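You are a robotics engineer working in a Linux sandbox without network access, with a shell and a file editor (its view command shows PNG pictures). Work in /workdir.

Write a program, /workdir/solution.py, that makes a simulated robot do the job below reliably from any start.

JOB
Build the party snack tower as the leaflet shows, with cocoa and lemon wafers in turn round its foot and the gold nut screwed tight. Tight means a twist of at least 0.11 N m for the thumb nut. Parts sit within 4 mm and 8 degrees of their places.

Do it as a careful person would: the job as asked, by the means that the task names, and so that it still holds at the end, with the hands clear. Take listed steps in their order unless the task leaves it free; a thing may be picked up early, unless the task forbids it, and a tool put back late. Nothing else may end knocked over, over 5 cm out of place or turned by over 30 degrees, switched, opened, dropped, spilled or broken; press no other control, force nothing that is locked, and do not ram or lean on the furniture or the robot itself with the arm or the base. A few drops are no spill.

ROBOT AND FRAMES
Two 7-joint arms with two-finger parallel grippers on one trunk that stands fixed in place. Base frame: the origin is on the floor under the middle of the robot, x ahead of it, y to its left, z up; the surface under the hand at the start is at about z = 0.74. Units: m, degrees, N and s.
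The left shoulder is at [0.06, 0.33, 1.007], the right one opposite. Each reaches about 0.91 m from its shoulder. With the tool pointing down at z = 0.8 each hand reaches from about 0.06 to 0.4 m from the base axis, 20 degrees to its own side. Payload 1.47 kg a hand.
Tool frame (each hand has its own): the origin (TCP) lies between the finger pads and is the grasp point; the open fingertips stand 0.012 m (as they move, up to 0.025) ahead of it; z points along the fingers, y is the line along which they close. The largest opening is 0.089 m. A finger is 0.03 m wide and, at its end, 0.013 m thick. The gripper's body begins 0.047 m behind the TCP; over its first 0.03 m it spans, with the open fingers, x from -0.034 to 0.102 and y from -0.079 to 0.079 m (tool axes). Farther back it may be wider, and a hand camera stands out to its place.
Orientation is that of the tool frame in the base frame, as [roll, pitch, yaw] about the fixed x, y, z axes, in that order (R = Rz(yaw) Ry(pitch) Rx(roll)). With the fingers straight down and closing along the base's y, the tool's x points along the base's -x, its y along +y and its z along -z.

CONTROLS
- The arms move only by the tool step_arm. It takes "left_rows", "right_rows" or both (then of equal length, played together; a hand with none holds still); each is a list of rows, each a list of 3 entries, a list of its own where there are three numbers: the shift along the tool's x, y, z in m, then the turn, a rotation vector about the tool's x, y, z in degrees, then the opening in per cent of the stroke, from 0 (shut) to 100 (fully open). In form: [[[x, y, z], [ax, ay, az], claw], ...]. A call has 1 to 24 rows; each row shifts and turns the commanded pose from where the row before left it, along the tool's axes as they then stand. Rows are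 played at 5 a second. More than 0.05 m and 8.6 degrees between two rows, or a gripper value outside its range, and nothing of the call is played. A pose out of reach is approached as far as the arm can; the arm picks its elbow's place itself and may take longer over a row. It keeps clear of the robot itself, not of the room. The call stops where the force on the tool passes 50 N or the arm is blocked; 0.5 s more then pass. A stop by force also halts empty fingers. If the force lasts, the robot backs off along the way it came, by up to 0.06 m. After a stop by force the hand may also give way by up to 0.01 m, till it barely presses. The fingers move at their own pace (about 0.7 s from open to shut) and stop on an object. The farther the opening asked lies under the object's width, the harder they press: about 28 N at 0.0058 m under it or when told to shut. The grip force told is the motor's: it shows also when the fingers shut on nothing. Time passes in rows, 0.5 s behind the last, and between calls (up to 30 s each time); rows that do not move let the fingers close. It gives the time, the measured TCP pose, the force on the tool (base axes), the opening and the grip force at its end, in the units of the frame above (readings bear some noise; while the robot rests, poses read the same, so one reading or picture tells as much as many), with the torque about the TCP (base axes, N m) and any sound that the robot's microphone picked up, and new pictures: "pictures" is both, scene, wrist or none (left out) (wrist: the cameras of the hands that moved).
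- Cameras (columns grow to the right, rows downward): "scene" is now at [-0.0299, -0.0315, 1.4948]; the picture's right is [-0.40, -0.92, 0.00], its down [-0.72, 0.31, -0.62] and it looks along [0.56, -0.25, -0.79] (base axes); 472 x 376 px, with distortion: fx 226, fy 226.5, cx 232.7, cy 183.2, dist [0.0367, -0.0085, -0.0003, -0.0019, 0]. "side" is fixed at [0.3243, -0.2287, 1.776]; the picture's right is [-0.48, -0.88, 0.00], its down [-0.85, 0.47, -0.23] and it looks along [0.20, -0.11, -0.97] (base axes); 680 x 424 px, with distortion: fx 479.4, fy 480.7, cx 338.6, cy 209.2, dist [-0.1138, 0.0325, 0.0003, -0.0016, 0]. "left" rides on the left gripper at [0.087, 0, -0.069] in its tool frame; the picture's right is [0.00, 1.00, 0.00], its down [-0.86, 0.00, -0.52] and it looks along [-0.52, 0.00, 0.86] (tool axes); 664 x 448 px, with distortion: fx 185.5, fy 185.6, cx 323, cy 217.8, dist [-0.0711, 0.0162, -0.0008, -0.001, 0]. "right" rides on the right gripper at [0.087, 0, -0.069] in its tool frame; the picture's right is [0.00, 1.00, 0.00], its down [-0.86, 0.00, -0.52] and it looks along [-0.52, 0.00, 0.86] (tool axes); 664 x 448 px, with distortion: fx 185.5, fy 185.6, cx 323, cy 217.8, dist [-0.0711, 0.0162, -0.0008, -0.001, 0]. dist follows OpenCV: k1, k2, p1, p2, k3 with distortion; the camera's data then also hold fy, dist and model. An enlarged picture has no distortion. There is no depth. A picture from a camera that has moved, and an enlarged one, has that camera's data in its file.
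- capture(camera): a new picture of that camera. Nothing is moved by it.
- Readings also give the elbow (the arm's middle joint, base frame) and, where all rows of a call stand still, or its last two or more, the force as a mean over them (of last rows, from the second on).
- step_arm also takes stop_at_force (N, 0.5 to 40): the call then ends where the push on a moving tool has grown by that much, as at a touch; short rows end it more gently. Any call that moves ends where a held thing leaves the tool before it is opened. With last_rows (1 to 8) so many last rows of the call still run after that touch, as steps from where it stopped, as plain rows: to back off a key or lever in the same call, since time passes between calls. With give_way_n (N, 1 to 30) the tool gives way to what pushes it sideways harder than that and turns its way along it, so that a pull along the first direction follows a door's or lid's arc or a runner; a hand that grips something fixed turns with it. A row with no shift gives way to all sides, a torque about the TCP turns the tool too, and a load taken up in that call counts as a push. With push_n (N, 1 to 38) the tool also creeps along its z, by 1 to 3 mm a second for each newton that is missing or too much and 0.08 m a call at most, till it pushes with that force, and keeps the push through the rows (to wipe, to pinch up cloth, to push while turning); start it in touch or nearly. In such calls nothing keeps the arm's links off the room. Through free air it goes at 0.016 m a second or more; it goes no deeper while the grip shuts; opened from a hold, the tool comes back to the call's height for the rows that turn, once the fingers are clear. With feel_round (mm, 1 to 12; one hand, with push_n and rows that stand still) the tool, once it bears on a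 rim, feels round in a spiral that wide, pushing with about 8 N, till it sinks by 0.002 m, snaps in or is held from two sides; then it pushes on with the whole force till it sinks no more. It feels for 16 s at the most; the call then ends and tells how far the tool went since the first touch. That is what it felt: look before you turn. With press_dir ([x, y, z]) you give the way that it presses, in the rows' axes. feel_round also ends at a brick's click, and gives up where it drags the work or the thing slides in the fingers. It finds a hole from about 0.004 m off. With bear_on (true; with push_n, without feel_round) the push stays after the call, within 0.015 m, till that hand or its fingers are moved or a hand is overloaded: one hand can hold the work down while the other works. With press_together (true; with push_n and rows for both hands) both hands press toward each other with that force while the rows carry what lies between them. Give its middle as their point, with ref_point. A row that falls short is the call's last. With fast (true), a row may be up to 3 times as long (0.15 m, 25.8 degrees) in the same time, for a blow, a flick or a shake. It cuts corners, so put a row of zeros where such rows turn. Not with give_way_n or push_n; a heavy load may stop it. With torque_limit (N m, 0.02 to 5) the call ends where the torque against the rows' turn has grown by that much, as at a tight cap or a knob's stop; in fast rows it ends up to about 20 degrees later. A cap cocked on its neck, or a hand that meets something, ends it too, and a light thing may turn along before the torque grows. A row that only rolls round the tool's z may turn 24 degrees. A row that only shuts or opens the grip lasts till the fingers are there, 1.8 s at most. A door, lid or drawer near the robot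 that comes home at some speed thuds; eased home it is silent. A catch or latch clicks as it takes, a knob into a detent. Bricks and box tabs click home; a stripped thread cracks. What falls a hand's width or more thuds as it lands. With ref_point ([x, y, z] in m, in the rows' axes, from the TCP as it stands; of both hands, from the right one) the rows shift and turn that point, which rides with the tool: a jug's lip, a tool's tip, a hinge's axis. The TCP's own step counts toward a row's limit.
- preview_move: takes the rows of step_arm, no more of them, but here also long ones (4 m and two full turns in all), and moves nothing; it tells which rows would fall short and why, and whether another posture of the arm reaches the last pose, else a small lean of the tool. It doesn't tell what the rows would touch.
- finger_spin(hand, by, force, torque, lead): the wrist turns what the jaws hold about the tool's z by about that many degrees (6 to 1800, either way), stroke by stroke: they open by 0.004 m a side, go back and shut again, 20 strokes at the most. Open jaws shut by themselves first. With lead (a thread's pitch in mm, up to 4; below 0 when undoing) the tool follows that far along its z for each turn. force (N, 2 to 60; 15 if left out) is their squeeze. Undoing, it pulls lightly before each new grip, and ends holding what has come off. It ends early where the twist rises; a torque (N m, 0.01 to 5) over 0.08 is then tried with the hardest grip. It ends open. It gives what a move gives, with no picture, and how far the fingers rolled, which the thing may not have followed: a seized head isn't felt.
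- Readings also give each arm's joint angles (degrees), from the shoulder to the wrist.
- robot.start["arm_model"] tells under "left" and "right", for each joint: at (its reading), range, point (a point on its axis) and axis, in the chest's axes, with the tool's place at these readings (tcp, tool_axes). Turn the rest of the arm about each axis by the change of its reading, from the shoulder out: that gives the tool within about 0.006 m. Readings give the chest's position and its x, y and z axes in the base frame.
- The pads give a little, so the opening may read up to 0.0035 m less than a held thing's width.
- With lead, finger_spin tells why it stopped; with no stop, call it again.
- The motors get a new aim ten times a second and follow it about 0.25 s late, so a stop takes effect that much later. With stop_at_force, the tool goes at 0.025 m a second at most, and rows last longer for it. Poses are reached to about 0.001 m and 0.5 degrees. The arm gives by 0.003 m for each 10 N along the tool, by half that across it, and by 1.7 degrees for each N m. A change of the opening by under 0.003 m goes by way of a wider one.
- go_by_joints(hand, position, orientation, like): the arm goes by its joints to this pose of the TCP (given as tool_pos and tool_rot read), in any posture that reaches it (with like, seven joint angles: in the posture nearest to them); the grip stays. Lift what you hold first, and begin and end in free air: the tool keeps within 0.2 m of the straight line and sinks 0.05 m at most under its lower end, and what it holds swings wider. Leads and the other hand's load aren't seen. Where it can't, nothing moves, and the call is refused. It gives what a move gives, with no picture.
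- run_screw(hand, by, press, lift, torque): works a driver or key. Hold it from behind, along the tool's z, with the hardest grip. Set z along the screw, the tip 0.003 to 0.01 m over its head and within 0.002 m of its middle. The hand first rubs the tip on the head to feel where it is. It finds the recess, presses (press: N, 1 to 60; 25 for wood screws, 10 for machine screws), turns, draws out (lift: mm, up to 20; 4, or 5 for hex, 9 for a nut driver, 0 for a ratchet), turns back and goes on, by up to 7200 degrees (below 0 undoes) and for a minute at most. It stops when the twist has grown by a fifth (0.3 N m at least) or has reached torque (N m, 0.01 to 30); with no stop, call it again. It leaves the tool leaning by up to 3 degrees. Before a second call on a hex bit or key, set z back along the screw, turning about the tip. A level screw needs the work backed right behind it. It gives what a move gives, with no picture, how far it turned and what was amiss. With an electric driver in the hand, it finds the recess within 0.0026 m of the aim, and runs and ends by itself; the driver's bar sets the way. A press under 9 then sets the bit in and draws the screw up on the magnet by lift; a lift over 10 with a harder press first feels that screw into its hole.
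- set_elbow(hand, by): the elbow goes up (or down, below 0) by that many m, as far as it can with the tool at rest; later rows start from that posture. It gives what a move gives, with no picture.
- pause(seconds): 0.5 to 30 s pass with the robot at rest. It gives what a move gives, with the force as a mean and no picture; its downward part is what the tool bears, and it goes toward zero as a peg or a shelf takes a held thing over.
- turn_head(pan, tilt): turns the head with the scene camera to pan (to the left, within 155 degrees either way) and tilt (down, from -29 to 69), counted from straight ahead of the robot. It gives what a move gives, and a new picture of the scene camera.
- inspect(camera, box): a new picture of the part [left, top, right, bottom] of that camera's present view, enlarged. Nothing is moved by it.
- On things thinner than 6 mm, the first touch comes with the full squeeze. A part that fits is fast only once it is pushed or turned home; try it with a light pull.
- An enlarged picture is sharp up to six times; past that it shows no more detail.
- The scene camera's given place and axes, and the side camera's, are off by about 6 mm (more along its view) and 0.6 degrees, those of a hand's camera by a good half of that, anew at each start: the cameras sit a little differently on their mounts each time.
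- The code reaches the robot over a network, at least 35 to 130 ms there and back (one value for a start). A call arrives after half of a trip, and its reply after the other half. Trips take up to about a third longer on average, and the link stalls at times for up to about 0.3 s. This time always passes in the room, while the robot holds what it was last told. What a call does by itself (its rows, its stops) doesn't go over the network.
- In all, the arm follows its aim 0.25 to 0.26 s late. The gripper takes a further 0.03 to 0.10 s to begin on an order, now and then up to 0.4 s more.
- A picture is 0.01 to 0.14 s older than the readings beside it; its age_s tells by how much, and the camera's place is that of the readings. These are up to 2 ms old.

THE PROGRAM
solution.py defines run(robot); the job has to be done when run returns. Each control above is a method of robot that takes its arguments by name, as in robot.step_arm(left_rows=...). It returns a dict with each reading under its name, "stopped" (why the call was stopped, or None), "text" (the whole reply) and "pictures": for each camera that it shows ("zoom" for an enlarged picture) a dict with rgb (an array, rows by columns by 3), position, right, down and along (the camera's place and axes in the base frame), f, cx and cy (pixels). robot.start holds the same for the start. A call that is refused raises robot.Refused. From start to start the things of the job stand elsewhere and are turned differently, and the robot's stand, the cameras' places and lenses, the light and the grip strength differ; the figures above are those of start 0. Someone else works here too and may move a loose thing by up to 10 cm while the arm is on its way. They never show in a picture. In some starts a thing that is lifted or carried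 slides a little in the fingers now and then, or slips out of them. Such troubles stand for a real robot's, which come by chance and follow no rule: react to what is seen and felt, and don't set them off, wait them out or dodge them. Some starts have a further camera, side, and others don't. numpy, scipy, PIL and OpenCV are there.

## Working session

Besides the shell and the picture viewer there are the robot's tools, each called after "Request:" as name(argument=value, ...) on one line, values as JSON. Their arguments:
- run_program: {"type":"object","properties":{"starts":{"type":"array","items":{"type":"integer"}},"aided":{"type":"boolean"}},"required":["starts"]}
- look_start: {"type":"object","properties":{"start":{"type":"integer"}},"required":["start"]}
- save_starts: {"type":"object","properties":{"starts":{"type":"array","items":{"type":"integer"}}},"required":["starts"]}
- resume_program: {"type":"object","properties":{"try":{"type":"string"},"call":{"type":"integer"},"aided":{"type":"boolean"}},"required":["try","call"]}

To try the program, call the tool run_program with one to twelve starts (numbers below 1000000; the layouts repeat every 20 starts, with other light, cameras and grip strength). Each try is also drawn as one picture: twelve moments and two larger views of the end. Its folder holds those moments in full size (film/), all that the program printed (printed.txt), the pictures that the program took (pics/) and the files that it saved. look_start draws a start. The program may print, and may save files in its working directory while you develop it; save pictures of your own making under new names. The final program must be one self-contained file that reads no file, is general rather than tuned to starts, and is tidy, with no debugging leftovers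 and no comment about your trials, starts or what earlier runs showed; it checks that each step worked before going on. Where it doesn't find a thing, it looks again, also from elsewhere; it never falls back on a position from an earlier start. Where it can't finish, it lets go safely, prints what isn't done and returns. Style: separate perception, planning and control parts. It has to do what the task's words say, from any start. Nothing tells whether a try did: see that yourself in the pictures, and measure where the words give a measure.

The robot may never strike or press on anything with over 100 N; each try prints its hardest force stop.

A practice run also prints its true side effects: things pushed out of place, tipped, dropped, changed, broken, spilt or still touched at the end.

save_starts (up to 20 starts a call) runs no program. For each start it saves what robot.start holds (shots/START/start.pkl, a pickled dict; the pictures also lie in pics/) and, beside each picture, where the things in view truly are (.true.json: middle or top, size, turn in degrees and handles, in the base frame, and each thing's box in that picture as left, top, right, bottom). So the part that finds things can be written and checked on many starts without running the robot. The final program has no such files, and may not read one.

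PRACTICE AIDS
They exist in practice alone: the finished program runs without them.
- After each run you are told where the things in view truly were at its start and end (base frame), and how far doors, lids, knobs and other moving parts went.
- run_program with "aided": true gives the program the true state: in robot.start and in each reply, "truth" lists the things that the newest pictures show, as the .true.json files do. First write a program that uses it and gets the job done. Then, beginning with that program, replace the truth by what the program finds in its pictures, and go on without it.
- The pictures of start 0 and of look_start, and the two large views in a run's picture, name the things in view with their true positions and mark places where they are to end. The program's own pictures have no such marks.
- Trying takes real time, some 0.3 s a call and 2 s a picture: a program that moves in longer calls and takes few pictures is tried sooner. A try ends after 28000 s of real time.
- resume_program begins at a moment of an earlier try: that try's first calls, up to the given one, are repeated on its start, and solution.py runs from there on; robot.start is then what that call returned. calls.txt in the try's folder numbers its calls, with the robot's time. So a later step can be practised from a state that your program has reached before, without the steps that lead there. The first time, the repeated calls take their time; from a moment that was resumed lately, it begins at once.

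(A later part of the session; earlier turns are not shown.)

```bash
cd /workdir && cat src/c_perception.py
```

```text
# ======================================================================================================
# Perception
# ======================================================================================================

# Colours as log(red / green), log(blue / green) and log(green), each less that of the table's wood.
PALETTE = {
    "wood": [(-0.06, 0.06, 0.22), (0, 0, 0), (0.02, -0.02, -0.25), (0.04, -0.06, -0.5), (0.02, -0.15, -0.05)],
    "white": [(-0.22, 0.32, 0.6), (-0.22, 0.31, 0.35), (-0.22, 0.31, 0.1), (-0.21, 0.3, -0.3)],
    "card": [(-0.14, 0.22, 0.4), (-0.14, 0.22, 0.15)],
    "pink": [(0.42, 0.49, -0.48), (0.25, 0.42, -0.26), (0.42, 0.45, -1.2)],
    "red": [(1.0, 0.24, -1.05), (0.65, 0.15, -0.7), (0.9, 0.2, -1.6)],
    "brown": [(0.06, 0.08, -0.43), (0.12, 0, -0.7)],
    "cocoa": [(0.04, 0.23, -0.46), (0.18, 0.02, -0.95), (0.08, 0.2, -0.9), (0.2, 0.08, -1.3)],
    "yellow": [(-0.05, -0.6, 0.27), (-0.03, -0.55, -0.1), (-0.1, -0.35, 0.55), (-0.02, -1.0, 0.1)],
    "gold": [(0.14, -0.55, -0.4), (0.2, -1.04, -0.45), (0.2, -0.7, -0.9)],
    "blue": [(-0.38, 0.64, -0.82), (-0.28, 0.5, -0.45), (-0.38, 0.64, -1.4), (-0.5, 0.62, -0.2)],
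    "black": [(-0.2, 0.3, -1.0), (-0.2, 0.3, -1.6)],
}
# How far a fit may shift (m) and turn (radians) a part from where it was expected.
ON_TABLE = np.array([0.008, 0.008, 0, 0, 0, 0.2])
UNDER_TOWER = np.array([0.008, 0.008, 0.001, 0, 0, 0.12])
ON_POST = np.array([0, 0, 0.0005, 0.035, 0.035, 0.06])
IN_HAND = np.array([0.005, 0.0015, 0.005, 0.02, 0.12, 0.02])
UNSETTLED = np.array([0.004, 0.004, 0.004, 0.1, 0.1, 0.1])
# Agreement above which a part counts as seen, and below which it counts as gone.
SURE, GONE = 0.38, 0.27
SOUGHT = (TIER, LARGE_COLLAR, SMALL_COLLAR, LEMON, COCOA, ROLL, NUT, HOLDER, STAR, POST)
DRAWS = qmc.Sobol(6, seed=0).random(1024) * 2 - 1


class Camera:
    """How a hand camera really sits on its mount, and the colour in which it shows the table."""

    def __init__(self):
        self.correction, self.wood = np.eye(4), None


def camera_pose(picture):
    return pose_of(picture["position"], np.c_[picture["right"], picture["down"], picture["along"]])


class View:
    """One picture of a hand camera, with the hand and its load as they stood in it."""

    def __init__(self, picture, camera, hand):
        self.camera, self.hand, self.load = camera, hand, []
        self.mount = camera_pose(picture)
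        self.focal, self.centre = picture["f"], np.array([picture["cx"], picture["cy"]]) - 0.5
        self.size = np.array(picture["rgb"].shape[1::-1])
        logs = np.log(cv2.GaussianBlur(picture["rgb"].astype(np.float32), (0, 0), 0.7) + 8)
        self.colours = cv2.transform(logs, np.array([[1, -1, 0], [0, -1, 1], [0, 1, 0]], np.float32))
        if camera.wood is None:
            sample = self.colours[::4, ::4].reshape(-1, 3)
            warmth = sample[:, 0] - sample[:, 1]
            camera.wood = np.median(sample[np.abs(warmth - np.percentile(warmth, 72)) < 0.18], 0)

    @property
    def pose(self):
        return self.mount @ self.camera.correction

    def labels(self):
        """For each pixel, the number of the nearest colour of the palette."""
        weights = np.array([3, 2, 0.7], np.float32)
        shades = np.vstack(list(PALETTE.values())).astype(np.float32) * weights
        numbers = np.repeat(np.arange(len(PALETTE)), [len(entry) for entry in PALETTE.values()]).astype(np.uint8)
        pixels = ((self.colours - self.camera.wood) * weights).reshape(-1, 3)
        return numbers[(2 * pixels @ shades.T - (shades ** 2).sum(1)).argmax(1)].reshape(self.colours.shape[:2])

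    def tint(self, colours):
        return np.array([colours.get(name, 0) for name in PALETTE], np.float32)[self.labels]

    def project(self, points):
        pose = self.pose
        local = (points - pose[:3, 3]) @ pose[:3, :3]
        return self.focal * local[:, :2] / np.maximum(local[:, 2:], 1e-3) + self.centre

    def shows(self, points, blockers):
        """Which of the points lie in the picture and behind neither the hand nor one of the blockers."""
        pixels, eye = self.project(points), self.pose[:3, 3]
        inside = ((pixels > 4) & (pixels < self.size - 5)).all(1)
        return unhidden(eye, points, [self.hand] + self.load + blockers, inside)

    def flatten(self, image, chart, height):
        """The image as it falls on a level plane over the chart."""
        lens = np.array([[self.focal, 0, self.centre[0]], [0, self.focal, self.centre[1]], [0, 0, 1]])
        plane = np.array([[0, chart.cell, chart.low[0]], [chart.cell, 0, chart.low[1]], [0, 0, height], [0, 0, 1]])
        return cv2.warpPerspective(image, lens @ inverse(self.pose)[:3] @ plane, chart.size[::-1],
                                   flags=cv2.INTER_LINEAR | cv2.WARP_INVERSE_MAP)


def unhidden(eye, points, blockers, wanted):
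    rays, wanted = unit(points - eye), wanted.copy()
    for part in blockers:
        towards = part.middle - eye
        near = np.flatnonzero(wanted & (towards @ towards - (rays @ towards) ** 2 < part.shape.radius ** 2))
        if len(near):
            wanted[near] = part.thickness(eye, points[near]) < 0.0004
    return wanted


def facing_edges(part, eye):
    """Points on the part's edges and outlines as seen from the eye, and their directions."""
    edges = part.shape.edges
    sight = carry(inverse(part.pose), eye[None]) - edges[:, :3]
    edges = edges[(sight * edges[:, 6:9]).sum(1) * (sight * edges[:, 9:]).sum(1) <= 0]
    return carry(part.pose, edges[:, :3]), edges[:, 3:6] @ part.pose[:3, :3].T


class Trace:
    """The edges that a view should show of a part, and the contrast that it does show across each."""
    STEP = 0.5

    def __init__(self, part, view, others):
        points, directions = facing_edges(part, view.pose[:3, 3])
        shown = view.shows(points, [part] + others)
        self.view, self.points = view, points[shown]
        self.pixels = view.project(self.points)
        self.along = unit(view.project(self.points + 1e-4 * directions[shown]) - self.pixels)
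        self.across = self.along[:, ::-1] * [1, -1]
        self.slopes = np.stack([((view.project(self.points + 1e-5 * axis) - self.pixels) * self.across).sum(1)
                                for axis in (X, Y, Z)], 1) / 1e-5
        self.grain = max(1.0, 0.0005 * view.focal / np.linalg.norm(part.middle - view.pose[:3, 3]))

    def jacobian(self, frame):
        """Pixels by which each edge moves for a twist of the part in the given frame."""
        return np.c_[self.slopes @ frame[:3, :3], np.cross(self.points - frame[:3, 3], self.slopes) @ frame[:3, :3]]

    def ridges(self, reach):
        """Offsets across the edges, how clearly an edge shows at each, and the finer place of that edge."""
        offsets = np.arange(-reach - 1.5, reach + 1.6, self.STEP)
        spots = self.pixels[:, None] + offsets[:, None] * self.across[:, None]
        profile = sum(cv2.remap(self.view.colours, (spots + side * self.along[:, None]).astype(np.float32), None,
                                cv2.INTER_LINEAR, borderMode=cv2.BORDER_REPLICATE) for side in (-1.5, 0, 1.5)) / 3
        contrast = np.sqrt((profile[:, 4:] - profile[:, :-4]) ** 2 @ np.array([1, 1, 1], np.float32))
        before, here, after = contrast[:, :-2], contrast[:, 1:-1], contrast[:, 2:]
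        clarity = ((here >= before) & (here > after)) * here ** 2 / (here ** 2 + 0.06 ** 2)
        finer = 0.5 * self.STEP * (before - after) / np.minimum(before - 2 * here + after, -1e-6)
        return offsets[3:-3], clarity.astype(np.float32), finer

    def nearest(self, reach):
        """Offset and clarity of the best edge near each expected one; the reach widens in close views."""
        reach = round(2 * reach * self.grain) / 2
        offsets, clarity, finer = self.ridges(reach)
        rows, best = np.arange(len(clarity)), (clarity * np.exp(-(offsets / reach) ** 2)).argmax(1)
        return offsets[best] + finer[rows, best].clip(-0.5, 0.5), clarity[rows, best]


def traces(parts, views, others):
    found = [Trace(part, view, [other for other in parts + others if other is not part])
             for part in parts for view in views]
    return [trace for trace in found if len(trace.points) >= 4]


def best_draw(found, frame, spread):
    """Of many twists within the spread, the one that lays the most edges on edges of the pictures."""
    draws, total = np.r_[np.zeros((1, 6)), DRAWS] * spread, 0
    for trace in found:
        moves = (trace.jacobian(frame) @ draws.T).astype(np.float32)
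        reach = int(np.clip(np.abs(moves).max(), 4, 45))
        offsets, clarity, _ = trace.ridges(reach)
        blur = max(0.7, moves.std() / 5) / Trace.STEP
        sharp, wide = (cv2.GaussianBlur(clarity, (0, 1), scale * blur) * 2.5 * blur for scale in (1, 3))
        columns = ((moves + reach) / Trace.STEP + 0.5).clip(0, len(offsets) - 1).astype(np.int32)
        total = total + np.take_along_axis(np.minimum(sharp, 1) - np.minimum(wide, 1), columns, 1).sum(0)
    return draws[np.argmax(total)]


def best_step(found, frame, spread, moved, reach):
    """The twist that best closes the gaps to the nearest edges, with outliers weighed down."""
    slopes = np.vstack([trace.jacobian(frame) for trace in found]) * spread
    gaps, clarity = (np.concatenate(column) for column in zip(*[trace.nearest(reach) for trace in found]))
    step, prior = np.zeros(6), 6.0
    for _ in range(8):
        weights = clarity / (1 + ((slopes @ step - gaps) / (0.25 * reach)) ** 2)
        step = np.linalg.solve(slopes.T @ (slopes * weights[:, None]) + prior * np.eye(6),
                               slopes.T @ (weights * gaps) - prior * moved / np.maximum(spread, 1e-9))
    return step * spread


def align(parts, views, others, spread, frame=None):
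    """Moves the parts as one, within the spread (m and radians in the frame), until their edges match the views."""
    frame = shift(*parts[0].middle) if frame is None else frame
    moved = np.zeros(6)
    for share, reach in ((1, 0), (0.35, 0), (0, 3), (0, 2)):
        found = traces(parts, views, others)
        if not found:
            return
        step = best_step(found, frame, spread, moved, reach) if reach else best_draw(found, frame, share * spread)
        moved += step * (spread > 0)
        motion = frame @ twists(step)[0] @ inverse(frame)
        frame = motion @ frame
        for part in parts:
            part.pose = motion @ part.pose


def agreement(part, views, others):
    """How well the views show the part at its pose, from 0 to 1; None if they cannot tell."""
    others = [other for other in others if other is not part]
    found = traces([part], views, others)
    if sum(len(trace.points) for trace in found) < 25:
        return None
    core, matches, tints = carry(part.pose, part.shape.core), [], [[0.5]]
    for trace in found:
        gaps, clarity = trace.nearest(2)
        matches.append(clarity * np.exp(-(gaps / trace.grain) ** 2))
        columns, rows = trace.view.project(core[trace.view.shows(core, others)]).round().astype(int).T
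        tints.append(np.array([part.shape.colours.get(name, 0) for name in PALETTE])[trace.view.labels[rows, columns]])
    return float(np.concatenate(matches).mean() * min(1, np.concatenate(tints).mean() / 0.5))


def calibrate(camera, base, views, others):
    """Finds how the camera sits on its mount from views of the base, and the base's pose with it."""
    for spread in (np.array([0.012, 0.012, 0.006, 0, 0, 0.1]), np.array([0.002, 0.002, 0.002, 0.01, 0.01, 0.02])):
        matches = []
        for view in views:
            seen = Part(BASE, base.pose)
            align([seen], [view], others, spread)
            if (agreement(seen, [view], others) or 0) > SURE:
                trace = Trace(seen, view, others)
                gaps, clarity = trace.nearest(2)
                matches.append((view, carry(inverse(seen.pose), trace.points), trace.across,
                                trace.pixels + gaps[:, None] * trace.across, clarity / np.hypot(1, 2 * gaps)))
        start = base.pose

        def misfit(values):
            camera.correction = twists(values[:6])[0]
            base.pose = shift(*values[6:9]) @ start @ turn(Z, np.degrees(values[9]))
            errors = [((view.project(carry(base.pose, points)) - pixels) * across).sum(1) * weights
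                      for view, points, across, pixels, weights in matches]
            return np.concatenate(errors + [values / np.array([0.002] * 3 + [0.004] * 3 + [0.02] * 3 + [0.2])])
        misfit(least_squares(misfit, np.zeros(10), x_scale=1e-3, max_nfev=20).x)


class Chart:
    """A grid over a piece of the table; rows run along x and columns along y."""

    def __init__(self, low, high, cell):
        self.low, self.cell = np.array(low, float), cell
        self.size = tuple(int(count) for count in (np.array(high) - self.low) / cell)

    def index(self, points):
        cells = ((points[..., :2] - self.low.astype(points.dtype)) / self.cell + 0.5).astype(np.int32)
        return cells[..., 0].clip(0, self.size[0] - 1), cells[..., 1].clip(0, self.size[1] - 1)

    def place(self, row, column):
        return self.low + self.cell * np.array([row, column])


def votes(views, chart, colours, heights):
    """For each height, the share of the views that show the colours on the line through each cell."""
    sums = np.zeros((len(heights), *chart.size, 2), np.float32)
    for view in views:
        image = cv2.blur(np.dstack([view.tint(colours), 1 - view.tint({"black": 1})]), (2, 2))
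        sums += [view.flatten(image, chart, height) for height in heights]
    return sums[..., 0] / (sums[..., 1] + 0.3)


def peaks(score, count):
    """The cells of the highest peaks."""
    rows, columns = np.nonzero((score == cv2.dilate(score, np.ones((9, 9)))) & (score > 0.25))
    return sorted(zip(rows, columns), key=lambda cell: -score[cell])[:count]


def candidates(shape, rest, views, chart, table, count):
    """Poses at which the views show the shape's colours within it, but neither beside nor above it."""
    top = carry(rest, shape.corners)[:, 2].max()
    levels = [0.3 * top, 0.6 * top, 0.92 * top]
    maps = votes(views, chart, shape.colours, table + np.array(levels + [top + 0.025]))
    half = int(shape.radius / chart.cell) + 4
    cells = np.stack(np.mgrid[-half:half + 1, -half:half + 1], -1).reshape(-1, 2) * chart.cell
    period = 360 / shape.symmetry if tilt(rest) % 180 < 1 else 360
    yaws, scores = np.arange(0, period, min(15, 0.6 / shape.radius)), []
    for yaw in yaws:
        score = 0
        for level, shares in zip(levels, maps):
            points = carry(inverse(turn(Z, yaw) @ rest), np.c_[cells, np.full(len(cells), level)])
            inside = shape.contains(points, chart.cell / 3).reshape(2 * half + 1, -1).astype(np.float32)
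            around = cv2.dilate(inside, np.ones((7, 7))) - inside
            inside, around = inside / max(inside.sum(), 1), around / max(around.sum(), 1)
            score = score + cv2.filter2D(shares, -1, inside - 0.7 * around)
        scores.append(score - 0.5 * cv2.filter2D(maps[3], -1, inside))
    which = np.argmax(scores, 0)
    return [shift(*chart.place(*cell), table) @ turn(Z, yaws[which[cell]]) @ rest
            for cell in peaks(np.max(scores, 0), count)]


def pink_rings(views, chart, table):
    """Poses at which the views show the pink flange of the base."""
    radii = np.hypot(*np.mgrid[-40:41, -40:41]) * chart.cell
    flange, around = (radii > 0.076) & (radii < 0.085), (radii > 0.09) & (radii < 0.1)
    shares = votes(views, chart, {"pink": 1}, [table + 0.012])[0]
    score = cv2.filter2D(shares, -1, flange / flange.sum() - around / around.sum())
    return [shift(*chart.place(*cell), table) for cell in peaks(score, 1)]


def overlap(first, second):
    """Whether two parts would fill the same space."""
    return any(one.shape.contains(carry(inverse(one.pose) @ other.pose, other.shape.core)).mean() > 0.15
               for one, other in ((first, second), (second, first)))


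def closest_views(views, point, count=4):
    """The views that have the point in the picture, the nearest first."""
    having = [view for view in views if view.shows(point[None], [])[0]]
    return sorted(having, key=lambda view: np.linalg.norm(view.pose[:3, 3] - point))[:count]


def fit_guesses(shape, poses, views, known, spread=ON_TABLE):
    """Fits the shape from each guessed pose; gives (agreement, part), the best first."""
    fits = []
    for pose in poses:
        part = Part(shape, pose)
        near = closest_views(views, part.middle)
        if not any(overlap(part, other) for other in known):
            align([part], near, known, spread)
            fits.append((agreement(part, near, known) or 0, part))
    return sorted(fits, key=lambda fit: -fit[0])


class Tower:
    """The base and the slots filled so far. The post has play in its socket, and all that it bears leans with it."""

    def __init__(self, pose):
        self.pose, self.lean, self.filled = pose, np.eye(4), []

    def place_of(self, slot):
        return self.pose @ (self.lean if slot.on_post else np.eye(4)) @ slot.pose

    def group(self, on_post):
        parts = [Part(slot.shape, self.place_of(slot)) for slot in self.filled if slot.on_post == on_post]
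        return parts if on_post else [Part(BASE, self.pose)] + parts

    @property
    def parts(self):
        return self.group(False) + self.group(True)

    @property
    def top(self):
        return max(part.pose[2, 3] + part.shape.height for part in self.parts)

    def follow(self, views, others):
        """Fits the tower to the views from where it was last seen; tells how well they show it."""
        foot = self.group(False)
        align(foot, views, others + self.group(True), UNDER_TOWER, self.pose)
        self.pose, self.lean = foot[0].pose, np.eye(4)
        crown = self.group(True)
        if crown:
            post = crown[0].pose
            align(crown, views, others + foot, ON_POST, post)
            self.lean = inverse(self.pose) @ crown[0].pose @ inverse(post) @ self.pose
        return self.agreement(views, others)

    def agreement(self, views, others):
        parts = self.parts
        scores = [agreement(part, views, parts + others) for part in parts]
        weights = [0 if score is None else part.shape.radius ** 2 for part, score in zip(parts, scores)]
        return np.dot([score or 0 for score in scores], weights) / max(sum(weights), 1e-9)

    def search(self, views, chart, table, others):
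        """Finds the tower anywhere on the chart; tells whether it did."""
        before = self.pose
        for ring in pink_rings(views, chart, table):
            near, fits = closest_views(views, ring[:3, 3], 3), []
            for yaw in range(-24, 25, 12):
                self.pose = ring @ turn(Z, heading(before) + yaw)
                fits.append((self.follow(near, others), self.pose))
            found = max(fits, key=lambda fit: fit[0])[1]
            fits = []
            for spin in BASE.spins() if self.filled else [np.eye(4)]:
                self.pose, self.lean = found @ spin, np.eye(4)
                fits.append((self.agreement(near, others) + 0.01 * np.trace(spin), self.pose))
            self.pose = max(fits, key=lambda fit: fit[0])[1]
            if self.follow(near, others) > SURE:
                return True
        self.pose, self.lean = before, np.eye(4)
        return False


class Scene:
    """What is known of the table: the tower, the loose parts, the bare wood and what stands behind it all."""

    def __init__(self):
        self.chart, self.table = Chart((0.05, -1.0), (1.1, 0.4), 0.003), 0.74
        self.tower, self.loose = Tower(np.eye(4)), []
        self.bare, self.backdrop = np.zeros(self.chart.size, bool), np.full(self.chart.size, POST.height, np.float32)

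    def parts(self, but=None):
        return self.tower.parts + [part for part in self.loose if part is not but]

    def having(self, shape):
        return [part for part in self.loose if part.shape is shape]

    def follow_tower(self, views):
        self.tower.pose[2, 3] = self.table
        return (self.tower.follow(views, self.loose) > SURE
                or self.tower.search(views, self.chart, self.table, self.loose))

    def follow(self, part, views):
        """Fits a loose part to the views from where it was last seen; tells how well they show it, if they can."""
        near, others = closest_views(views, part.middle), self.parts(but=part)
        trial = Part(part.shape, part.pose)
        turnable = part.shape.symmetry < ROUND or 20 < tilt(part.pose) < 160
        align([trial], near, others, 0.5 * ON_TABLE * [1, 1, 1, 1, 1, turnable])
        score = agreement(trial, near, others)
        if score is not None and score > SURE:
            part.pose = trial.pose
        return score

    def check(self, parts, views):
        """Fits the parts to the views and forgets those that are gone; tells whether all are still there."""
        scores = [self.follow(part, views) for part in parts]
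        gone = [part for part, score in zip(parts, scores) if score is not None and score < GONE]
        self.loose = [part for part in self.loose if part not in gone]
        return not gone

    def examine(self, slot, views):
        """The part that the views show in or on the slot, if any, and whether it sits as it should."""
        place = self.tower.place_of(slot)
        others = [part for part in self.parts() if part.shape is not slot.shape or distance(part.pose, place) > 0.01]
        poses = [place @ shift(0, 0, share * slot.depth) for share in (0, 0.5, 1)]
        if slot.shape in COLLARS:
            angle = np.degrees(slot.depth / slot.shape.radius / 2)
            poses += [poses[1] @ spin @ turn(X, angle) for spin in BASE.spins()]
        fits = fit_guesses(slot.shape, poses, views, others, UNSETTLED)
        if not fits or fits[0][0] < SURE:
            return None, False
        error = inverse(place) @ fits[0][1].pose
        aside = np.linalg.norm(carry(error, slot.shape.middle[None])[0] - slot.shape.middle)
        return fits[0][1], aside < 0.0035 and tilt(error) < (2.5 if slot.shape in COLLARS else 6)

    def guesses(self, shape, rest, views, count):
        if shape in (POST, STAR) and tilt(rest) < 1:
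            seat = POST_IN_HOLDER if shape is POST else STAR_IN_HOLDER
            return [holder.pose @ spin @ seat @ turn(Z, yaw) for holder in self.having(HOLDER)
                    for spin in HOLDER.spins() for yaw in range(0, 360 // shape.symmetry, 20)]
        return candidates(shape, rest, views, self.chart, self.table, count + 4)

    def take_stock(self, views, wanted):
        """Checks the known parts and seeks the missing ones of the wanted shapes; gives the shapes still missing."""
        self.check(list(self.loose), views)
        for index, shape in itertools.product(range(3), SOUGHT):
            if index < len(shape.rests) and len(self.having(shape)) < wanted.count(shape):
                poses = self.guesses(shape, shape.rests[index], views, wanted.count(shape))
                for score, part in fit_guesses(shape, poses, views, self.parts()):
                    if (score > SURE and len(self.having(shape)) < wanted.count(shape)
                            and not any(overlap(part, other) for other in self.loose)):
                        self.loose.append(part)
        return [shape for shape in SOUGHT if len(self.having(shape)) < wanted.count(shape)]

    def map_table(self, views):
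        """Marks the bare wood, and the heights of the leaning leaflets and of the wall behind the table."""
        wood, white = (votes(views, self.chart, {name: 1}, [self.table])[0] for name in ("wood", "white"))
        self.bare = cv2.morphologyEx(np.uint8(wood > 0.45), cv2.MORPH_OPEN, np.ones((3, 3))) > 0
        xs = self.chart.low[0] + self.chart.cell * np.arange(self.chart.size[0])
        paper = np.uint8(white > 0.55) * (xs > self.tower.pose[0, 3] + 0.1)[:, None]
        for tier in self.having(TIER):
            row, column = self.chart.index(tier.middle)
            cv2.circle(paper, (int(column), int(row)), int(0.068 / self.chart.cell), 0, -1)
        paper = cv2.morphologyEx(paper, cv2.MORPH_OPEN, np.ones((9, 9)))
        behind = np.maximum.accumulate(cv2.morphologyEx(paper, cv2.MORPH_CLOSE, np.ones((1, 31))), 0)
        self.backdrop = np.minimum(2.1 * self.chart.cell * np.cumsum(behind, 0), 0.36).astype(np.float32)
        self.backdrop[np.flatnonzero(self.bare.sum(1) > 15).max() + 3:] = 1.0


def follow_load(load, view, others):
    """Fits a part in the fingers to the view, from where it last sat; tells how well the view shows it."""
    tool = view.hand.pose
    frame, fits = tool @ shift(0, 0, 0.015), []
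    slides = [np.eye(4)] + [shift(0, 0, drop) @ turn(Y, swing) for drop in (0, 0.008) for swing in (0, 14, -14)][1:]
    for slide in slides:
        part = Part(load.shape, frame @ slide @ inverse(frame) @ tool @ load.pose)
        align([part], [view], others, IN_HAND, frame)
        fits.append((agreement(part, [view], others) or 0, part))
        if fits[0][0] > 1.3 * SURE:
            break
    score, part = max(fits, key=lambda fit: fit[0])
    if score > SURE:
        load.pose = inverse(tool) @ part.pose
    view.load = [Part(load.shape, tool @ load.pose)]
    return score
```

```bash
cd /workdir && cat src/d_planning.py src/e_control.py
```

```text
# ======================================================================================================
# Planning
# ======================================================================================================

class Mishap(Exception):
    """A step did not go as planned."""


class Kinematics:
    """Forward and inverse kinematics of one arm, with the elbow kept upright."""
    WRIST = 0.247
    LOW, HIGH = np.array([[-140, -105, -90, 16, -120, 8, -172], [140, 105, 90, 168, 120, 160, 172]])

    def __init__(self, start, side):
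        model = start["arm_model"][side]
        chest = shift(*start["chest position"])
        chest[:3, :3] = np.array(start["chest axes"]).T
        self.readings = np.radians(model["at"])
        self.points = carry(chest, np.array(model["point"]))
        self.axes = unit(np.array(model["axis"]) @ chest[:3, :3].T)
        self.tool = chest @ pose_of(model["tcp"], np.array(model["tool_axes"]).T)
        self.shoulder = self.points[0]

    def forward(self, joints):
        """Tool poses, and each joint's point and axis, for rows of joint angles in radians."""
        pose, points, axes = np.tile(np.eye(4), (len(joints), 1, 1)), [], []
        for point, axis, angles in zip(self.points, self.axes, (joints - self.readings).T[..., None, None]):
            points.append(pose[:, :3, :3] @ point + pose[:, :3, 3])
            axes.append(pose[:, :3, :3] @ axis)
            cross, link = np.cross(np.eye(3), axis), np.tile(np.eye(4), (len(joints), 1, 1))
            link[:, :3, :3] += np.sin(angles) * cross + (1 - np.cos(angles)) * (cross @ cross)
            link[:, :3, 3] = point - link[:, :3, :3] @ point
            pose = pose @ link
        return pose @ self.tool, np.stack(points, 1), np.stack(axes, 1)

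    def solve(self, tools):
        """Joint angles for a stack of tool poses, and by how many degrees each stays inside the easy range."""
        goal, along, free = tools[:, :3, 3], tools[:, :3, 2], [0, 1, 3, 4, 5]
        wrist = goal - self.WRIST * along - self.shoulder
        joints = np.tile(np.radians([0.0, 10, 0, 90, 0, 70, 0]), (len(tools), 1))
        joints[:, 0] = np.arctan2(wrist[:, 1], wrist[:, 0]) * np.sign(self.axes[0, 2])
        for _ in range(18):
            pose, points, axes = self.forward(joints)
            error = np.c_[goal - pose[:, :3, 3], 0.3 * (along - pose[:, :3, 2])]
            slopes = np.concatenate([np.cross(axes[:, free], pose[:, None, :3, 3] - points[:, free]),
                                     0.3 * np.cross(axes[:, free], pose[:, None, :3, 2])], 2)
            step = np.linalg.solve(slopes @ slopes.swapaxes(1, 2) + 1e-4 * np.eye(5), slopes @ error[..., None])[..., 0]
            joints[:, free] += step / np.maximum(1, np.abs(step).max(1, keepdims=True) / 0.35)
        have, want = pose[:, :3, 0], tools[:, :3, 0]
        joints[:, 6] = np.arctan2((np.cross(have, want) * axes[:, 6]).sum(1), (have * want).sum(1))
        margin = np.minimum(np.degrees(joints) - self.LOW, self.HIGH - np.degrees(joints)).min(1)
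        return joints, np.where(np.linalg.norm(error, axis=1) < 0.001, margin, -90.0)

    def first_reached(self, tools):
        """The first of the tool poses that the arm reaches with ease."""
        tools = np.array(tools)
        reached = np.flatnonzero(self.solve(tools)[1] > 1)
        if not len(reached):
            raise Mishap("a place is out of reach")
        return tools[reached[0]]


class Terrain:
    """The heights of all that stands on the table, widened by each of a row of safety margins.

    What is clear of it at one pose is clear all the way straight up from there.
    """

    def __init__(self, scene, parts, chart, widenings, ground):
        backdrop = scene.backdrop[scene.chart.index(chart.low + chart.cell * np.indices(chart.size).transpose(1, 2, 0))]
        heights = np.where(backdrop > 0, scene.table + backdrop, ground).astype(np.float32)
        for part in parts:
            points = carry(part.pose, part.shape.cloud)
            points = points[np.argsort(points[:, 2])]
            cells = chart.index(points)
            heights[cells] = np.maximum(heights[cells], points[:, 2])
        self.chart, self.layers = chart, {}
        for count in range(1, max(widenings) + 1):
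            heights = cv2.dilate(heights, cv2.getStructuringElement(cv2.MORPH_CROSS if count % 2 == 0 else cv2.MORPH_RECT, (3, 3)))
            if count in widenings:
                self.layers[count * chart.cell] = heights + count * chart.cell

    def clearance(self, poses, points):
        """For each pose, the widest margin that the points keep."""
        world = carry(poses.astype(np.float32), points.astype(np.float32))
        cells, result = self.chart.index(world), np.zeros(len(poses))
        for margin, heights in self.layers.items():
            result[(world[..., 2] > heights[cells]).all(1)] = margin
        return result


class Grip:
    """A way to take a part.

    The fingers close across `width`, and reach `lead` past the point about which the hand leans. They stay above
    `floor` in the part's frame. A grip that is not `final` only serves to stand the part somewhere handier.
    """

    def __init__(self, width, point, yaw=0, leans=(0, 15, 30, 45, 60, 90), lead=0.01, floor=-1.0, final=True, cost=0):
        self.width, self.floor, self.final, self.cost = width, floor, final, cost
        self.wide, self.loose = width + 0.013, max(width + 0.007 * (width > 0.005), 0.006)
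        self.tools = np.array([shift(*point) @ pointing_down(yaw, lean) @ shift(0, 0, lead - fingertip(width))
                               for lean in sorted({*leans, *(-lean for lean in leans)})])


def collar_grips(collar, lean):
    point = (0, collar.corners[:, 1].max() - 0.001, collar.height - 0.008)
    return [Grip(0.002, point, yaw, leans, lead=0, final=leans == (lean,))
            for yaw in (0, 180) for leans in ((lean,), (15 - 15 * (lean > 0), 35))]


WAFER_GRIPS = [Grip(0.04, (0, 0.008, 0.08), 90), Grip(0.04, (0, -0.008, 0.08), 90),
               Grip(0.02, (0, 0, 0.08), final=False)]
GRIPS = {
    POST: [Grip(0.024, (0, 0, 0.1185)), Grip(0.0277, (0, 0, 0.1185), 90, (45, 60, 90), cost=10)],
    COCOA: WAFER_GRIPS,
    LEMON: WAFER_GRIPS,
    LARGE_COLLAR: collar_grips(LARGE_COLLAR, 19),
    TIER: [Grip(0.032, (0, 0, 0.0187), yaw, (0, 12), lead=0, floor=0.0187) for yaw in (0, 30)],
    NUT: [Grip(0.03, (0, 0, 0.025), leans=(0,), lead=0.008),
          Grip(0.03, (0, 0, 0.025), leans=(20, 45, 60, 90, 135), lead=0.008, final=False)],
    ROLL: [Grip(0.02, (0, 0, 0.059))],
    SMALL_COLLAR: collar_grips(SMALL_COLLAR, 0),
    STAR: [Grip(0.008, (0, 0, 0.065)), Grip(0.0453, (0, 0, 0.069), 90, (45, 60, 90), lead=0.005, cost=10)],
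}


class Load(Part):
    """A part in the fingers: its pose in the tool's frame, where it came from, and the tries made to fit it."""

    def __init__(self, part, tool, grip):
        super().__init__(part.shape, inverse(tool) @ part.pose)
        self.origin, self.grip, self.tries = part.pose, grip, 0


def hand_points(opening, load=None):
    skin = hand_model(round(1000 * opening))[1]
    return skin if load is None else np.r_[skin, carry(load.pose, load.shape.edges[:, :3])]


def slot_spins(slot, load):
    """Turns of the part about its axis that are as good as the slot's own pose."""
    if slot.shape in COLLARS:
        finger = inverse(load.pose) @ [0, 0, 0.0075, 1]
        return BASE.spins() @ turn(Z, -np.degrees(np.arctan2(finger[1], finger[0])))
    return BASE.spins() if slot.shape is STAR else slot.shape.spins()


class Planner:
    """Chooses grips, places and ways through the air for one arm."""

    def __init__(self, kinematics, scene):
        self.kinematics, self.scene, self.failed = kinematics, scene, []

    def site(self, centre, parts):
        chart = Chart(centre[:2] - 0.3, centre[:2] + 0.3, 0.0015)
        near = [part for part in parts if np.linalg.norm(part.middle - centre) < 0.45]
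        return Terrain(self.scene, near, chart, (1, 2, 3, 5, 8, 13), 0.0)

    def strain(self, tools, opening, terrain, lift=0.1):
        """How awkward each tool pose is; infinite where the hand has no room or cannot come straight down."""
        costs = np.full(len(tools), np.inf)
        level = np.flatnonzero((tilt(tools) > 117) & (np.abs(tools[:, 2, 1]) < 0.4))
        if len(level):
            tools = tools[level]
            column = np.concatenate([raised(tools, height) for height in (0, lift, lift + 0.07)])
            margins = self.kinematics.solve(column)[1].reshape(3, -1)
            ease, room = margins[:2].min(0), terrain.clearance(tools, hand_points(opening))
            cost = (0.04 / np.maximum(room, 1e-4) + 0.4 * np.maximum(0, 15 - ease) + 4 * (margins[2] < 2)
                    + (180 - tilt(tools)) / 8)
            for pose in self.failed:
                cost += 25 * (np.abs((tools - pose) * [1, 1, 1, 10]).max((1, 2)) < 0.15)
            costs[level] = np.where((room > 0) & (ease > 3), cost, np.inf)
        return costs

    def takes(self, part):
        """For each grip and lean, the easiest way to take the part: (cost, tool pose, load)."""
        terrain, options = self.site(part.middle, self.scene.parts(but=part)), []
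        for grip in GRIPS[part.shape]:
            tools = (part.pose @ part.shape.spins() @ grip.tools[:, None]).reshape(-1, 4, 4)
            tips = np.array([[x, y, fingertip(grip.width)] for x in (-0.015, 0.015) for y in (-0.02, 0.02)])
            floor = max(self.scene.table + 0.002, part.pose[2, 3] + grip.floor)
            rises = np.maximum(0, floor - carry(tools, tips)[..., 2].min(1))
            tools[:, 2, 3] += rises
            costs = self.strain(tools, grip.wide, terrain) + grip.cost + 200 * rises + np.where(rises > 0.019, np.inf, 0)
            for cost, row in zip(costs.reshape(len(grip.tools), -1), tools.reshape(len(grip.tools), -1, 4, 4)):
                if np.isfinite(cost.min()):
                    tool = row[cost.argmin()]
                    options.append((cost.min(), tool, Load(part, tool, grip)))
        return sorted(options, key=lambda option: option[0])

    def fittings(self, loads, slots):
        """For each load, the easiest way to set it into one of the slots: (cost, slot, spin)."""
        tower, found = self.scene.tower, []
        terrain = self.site(tower.pose[:3, 3], self.scene.loose if slots[0].shape in COLLARS else self.scene.parts())
        for load in loads:
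            ways = [(slot, spin) for slot in slots if slot.shape is load.shape for spin in slot_spins(slot, load)]
            if not (ways and load.grip.final):
                found.append((np.inf, None, None))
                continue
            tools = np.array([raised(tower.place_of(slot) @ spin @ inverse(load.pose), 0.03 * (slot.shape is LARGE_COLLAR))
                              for slot, spin in ways])
            costs = self.strain(tools, load.grip.loose, terrain, ways[0][0].over + 0.04)
            found.append((costs.min(), *ways[costs.argmin()]))
        return found

    def free_spots(self, shape, but):
        """Places on bare wood with room round them, near the tower and within easy reach."""
        chart, free = self.scene.chart, np.uint8(self.scene.bare & (self.scene.backdrop == 0))
        if but is not None:
            free[chart.index(carry(but.pose, but.shape.cloud))] = 1
        for part in self.scene.parts(but):
            free[chart.index(carry(part.pose, part.shape.cloud))] = 0
        radius = np.linalg.norm(shape.corners[:, :2], axis=1).max()
        room = cv2.distanceTransform(free, cv2.DIST_L2, 5) * chart.cell - radius
        places = chart.low + chart.cell * np.indices(chart.size).transpose(1, 2, 0)
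        reach = np.linalg.norm(places - self.kinematics.shoulder[:2], axis=-1)
        score = np.where(room > 0.015, 1 + 4 * np.minimum(room, 0.07) - np.abs(reach - 0.5), 0).astype(np.float32)
        return [shift(*chart.place(*cell), self.scene.table) for cell in peaks(score, 4)]

    def standings(self, loads, rest, but=None):
        """For each load, the easiest way to put it on the table in the given rest: (cost, the part's pose)."""
        found = [(np.inf, None)] * len(loads)
        if loads[0].shape is STAR and tilt(rest) < 1:
            return found
        for spot in self.free_spots(loads[0].shape, but):
            terrain = self.site(spot[:3, 3], self.scene.parts(but))
            poses = np.array([spot @ turn(Z, yaw) @ rest for yaw in range(0, 360, 30)])
            for index, load in enumerate(loads):
                costs = self.strain(poses @ inverse(load.pose), load.grip.wide, terrain)
                found[index] = min(found[index], (costs.min(), poses[costs.argmin()]), key=lambda way: way[0])
        return found

    def choose(self, parts, slots):
        """The part to take next, the tool's pose for it and the load that results.

        Where no grip leads straight into a slot, one is chosen with which the part can be stood on the table.
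        """
        options = {part: self.takes(part)[:10] for part in parts}
        ways = [(cost, part, tool, load) for part in parts for cost, tool, load in options[part]]
        totals = [way[0] + fitting[0] for way, fitting in zip(ways, self.fittings([way[3] for way in ways], slots))]
        if np.isfinite(totals).any():
            return ways[int(np.argmin(totals))][1:]
        for index, part in itertools.product(range(2), parts):
            if options[part] and index < len(part.shape.rests):
                stands = self.standings([load for _, _, load in options[part]], part.shape.rests[index], part)
                totals = [option[0] + stand[0] for option, stand in zip(options[part], stands)]
                if np.isfinite(totals).any():
                    return (part, *options[part][int(np.argmin(totals))][1:])
        raise Mishap(f"there is no way to take the {parts[0].shape.name}")

    def route(self, start, goal, points):
        """Poses that lead up from the start, across by the joints, and to a place straight above the goal."""
        scene, lifts = self.scene, np.array([0, 0.025, 0.05, 0.08, 0.11, 0.15, 0.19, 0.24, 0.3])
        chart = Chart(scene.chart.low, scene.chart.place(*scene.chart.size), 0.005)
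        terrain = Terrain(scene, scene.parts(), chart, (1, 2, 5), scene.table)

        def stops(poses, costs):
            joints, margins = self.kinematics.solve(np.array(poses))
            return [stop for stop, margin in zip(zip(costs, poses, joints), margins) if margin > -3]

        def room(first, second):
            count = 4 + int(np.degrees(np.abs(second - first) * [3, 3, 3, 3, 2, 2, 1]).max() / 8)
            return terrain.clearance(self.kinematics.forward(np.linspace(first, second, count))[0], points).min()

        ups, downs = (stops([raised(pose, lift) for lift in lifts], lifts) for pose in (start, goal))
        middle = (start[:3, 3] + goal[:3, 3] + self.kinematics.shoulder) / 3 + 0.1 * X
        vias = stops([shift(*middle[:2], scene.table + height) @ pointing_down(180, 10) for height in (0.3, 0.42)], (0.4, 0.5))
        routes = [(up, down) for up in ups for down in downs] + list(itertools.product(ups, vias, downs))
        legs = functools.cache(lambda first, second: room(np.array(first), np.array(second)))
        for margin in (0.02, 0.009, 0.004):
            for way in sorted(routes, key=lambda way: sum(stop[0] for stop in way)):
                if all(legs(tuple(a[2]), tuple(b[2])) > margin for a, b in zip(way, way[1:])):
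                    return [stop[1] for stop in way]
        raise Mishap("there is no clear way through the air")


# ======================================================================================================
# Control
# ======================================================================================================

class Arm:
    """One arm with its gripper and its camera."""
    STROKE = 0.0888

    def __init__(self, robot, side):
        self.robot, self.side, self.readings = robot, side, dict(robot.start)
        self.kinematics, self.camera = Kinematics(robot.start, side), Camera()
        self.lens = robot.start["pictures"][side]
        self.mount = inverse(self.pose) @ camera_pose(self.lens)
        self.aim, self.width, self.load = self.pose, self.reading("opening"), None

    def call(self, control, **arguments):
        try:
            reply = getattr(self.robot, control)(**arguments)
        except self.robot.Refused as refusal:
            self.aim = self.pose
            raise Mishap(f"{control} was refused: {refusal}") from refusal
        self.readings.update(reply)
        return reply

    def reading(self, name):
        return self.readings[f"{self.side}_{name}"]

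    @property
    def pose(self):
        return pose_of(self.reading("tool_pos"),
                       Rotation.from_euler("xyz", self.reading("tool_rot"), degrees=True).as_matrix())

    def check_load(self):
        if self.load is not None:
            opening, width = self.reading("opening"), self.load.grip.width
            if not max(0.0012, width - 0.006) < opening < width + 0.006:
                name, self.load = self.load.shape.name, None
                raise Mishap(f"the {name} is not in the fingers")

    def play(self, path, **options):
        """Plays one row for each pose of the path; tells whether the arm went all the way."""
        for first in range(0, len(path), 24):
            rows = []
            for pose in path[first:first + 24]:
                rows.append([(inverse(self.aim) @ pose)[:3, 3].tolist(), rotation_between(self.aim, pose).tolist(),
                             float(np.clip(100 * self.width / self.STROKE, 0, 100))])
                self.aim = pose
            stopped = self.call("step_arm", **{f"{self.side}_rows": rows}, pictures="none", **options)["stopped"]
            if stopped or "push_n" in options or distance(self.aim, self.pose) > 0.006:
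                self.aim = self.pose
            self.check_load()
            if stopped:
                return False
        return True

    def glide(self, goal, stride=0.012, **options):
        """Goes along a straight line; tells whether the arm got there."""
        count = int(max(distance(self.aim, goal) / stride, np.linalg.norm(rotation_between(self.aim, goal)) / 4)) + 1
        return self.play([blend(self.aim, goal, (k + 1) / count) for k in range(count)], **options)

    def feel_to(self, goal, force=6, stride=0.005):
        """Goes slowly along a straight line and stops at a touch; tells whether the arm got there."""
        return self.glide(goal, stride, stop_at_force=force)

    def settle(self, goal):
        """Takes out what is left of the tool's error at a goal close by."""
        for _ in range(3):
            self.call("pause", seconds=0.5)
            self.aim = self.pose
            if distance(self.aim, goal) < 0.0005 and np.linalg.norm(rotation_between(self.aim, goal)) < 0.5:
                break
            self.glide(goal, 0.002)

    def swing(self, goal):
        """Goes by the joints."""
        joints = np.degrees(self.kinematics.solve(goal[None])[0][0])
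        angles = Rotation.from_matrix(goal[:3, :3]).as_euler("xyz", degrees=True)
        reply = self.call("go_by_joints", hand=self.side, position=goal[:3, 3].tolist(),
                          orientation=angles.tolist(), like=joints.tolist())
        self.aim = self.pose if reply["stopped"] else goal
        self.check_load()
        if reply["stopped"]:
            raise Mishap(f"the arm stopped on its way: {reply['stopped']}")

    def set_fingers(self, width):
        if width != self.width:
            self.width = width
            self.play([self.aim])

    def let_go(self):
        width, self.load = self.load.grip.loose, None
        self.set_fingers(width)

    def look(self, points):
        """A view, enlarged as far as it still holds the points."""
        self.call("pause", seconds=0.5)
        self.check_load()
        size = np.array(self.lens["rgb"].shape[1::-1])
        local = carry(inverse(self.pose @ self.mount), points)
        pixels = self.lens["f"] * local[:, :2] / np.maximum(local[:, 2:], 0.02) + [self.lens["cx"], self.lens["cy"]]
        low, high = pixels.min(0).clip(0, size), pixels.max(0).clip(0, size)
        half = size * np.clip(((high - low + 20) / size).max(), 0.42, 0.7) / 2
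        middle = ((low + high) / 2).clip(half, size - half)
        box = [int(value) for value in np.r_[middle - half, middle + half]]
        picture = self.call("inspect", camera=self.side, box=box)["pictures"]["zoom"]
        return View(picture, self.camera, Part(hand_model(round(1000 * self.reading("opening")))[0], self.pose))
```

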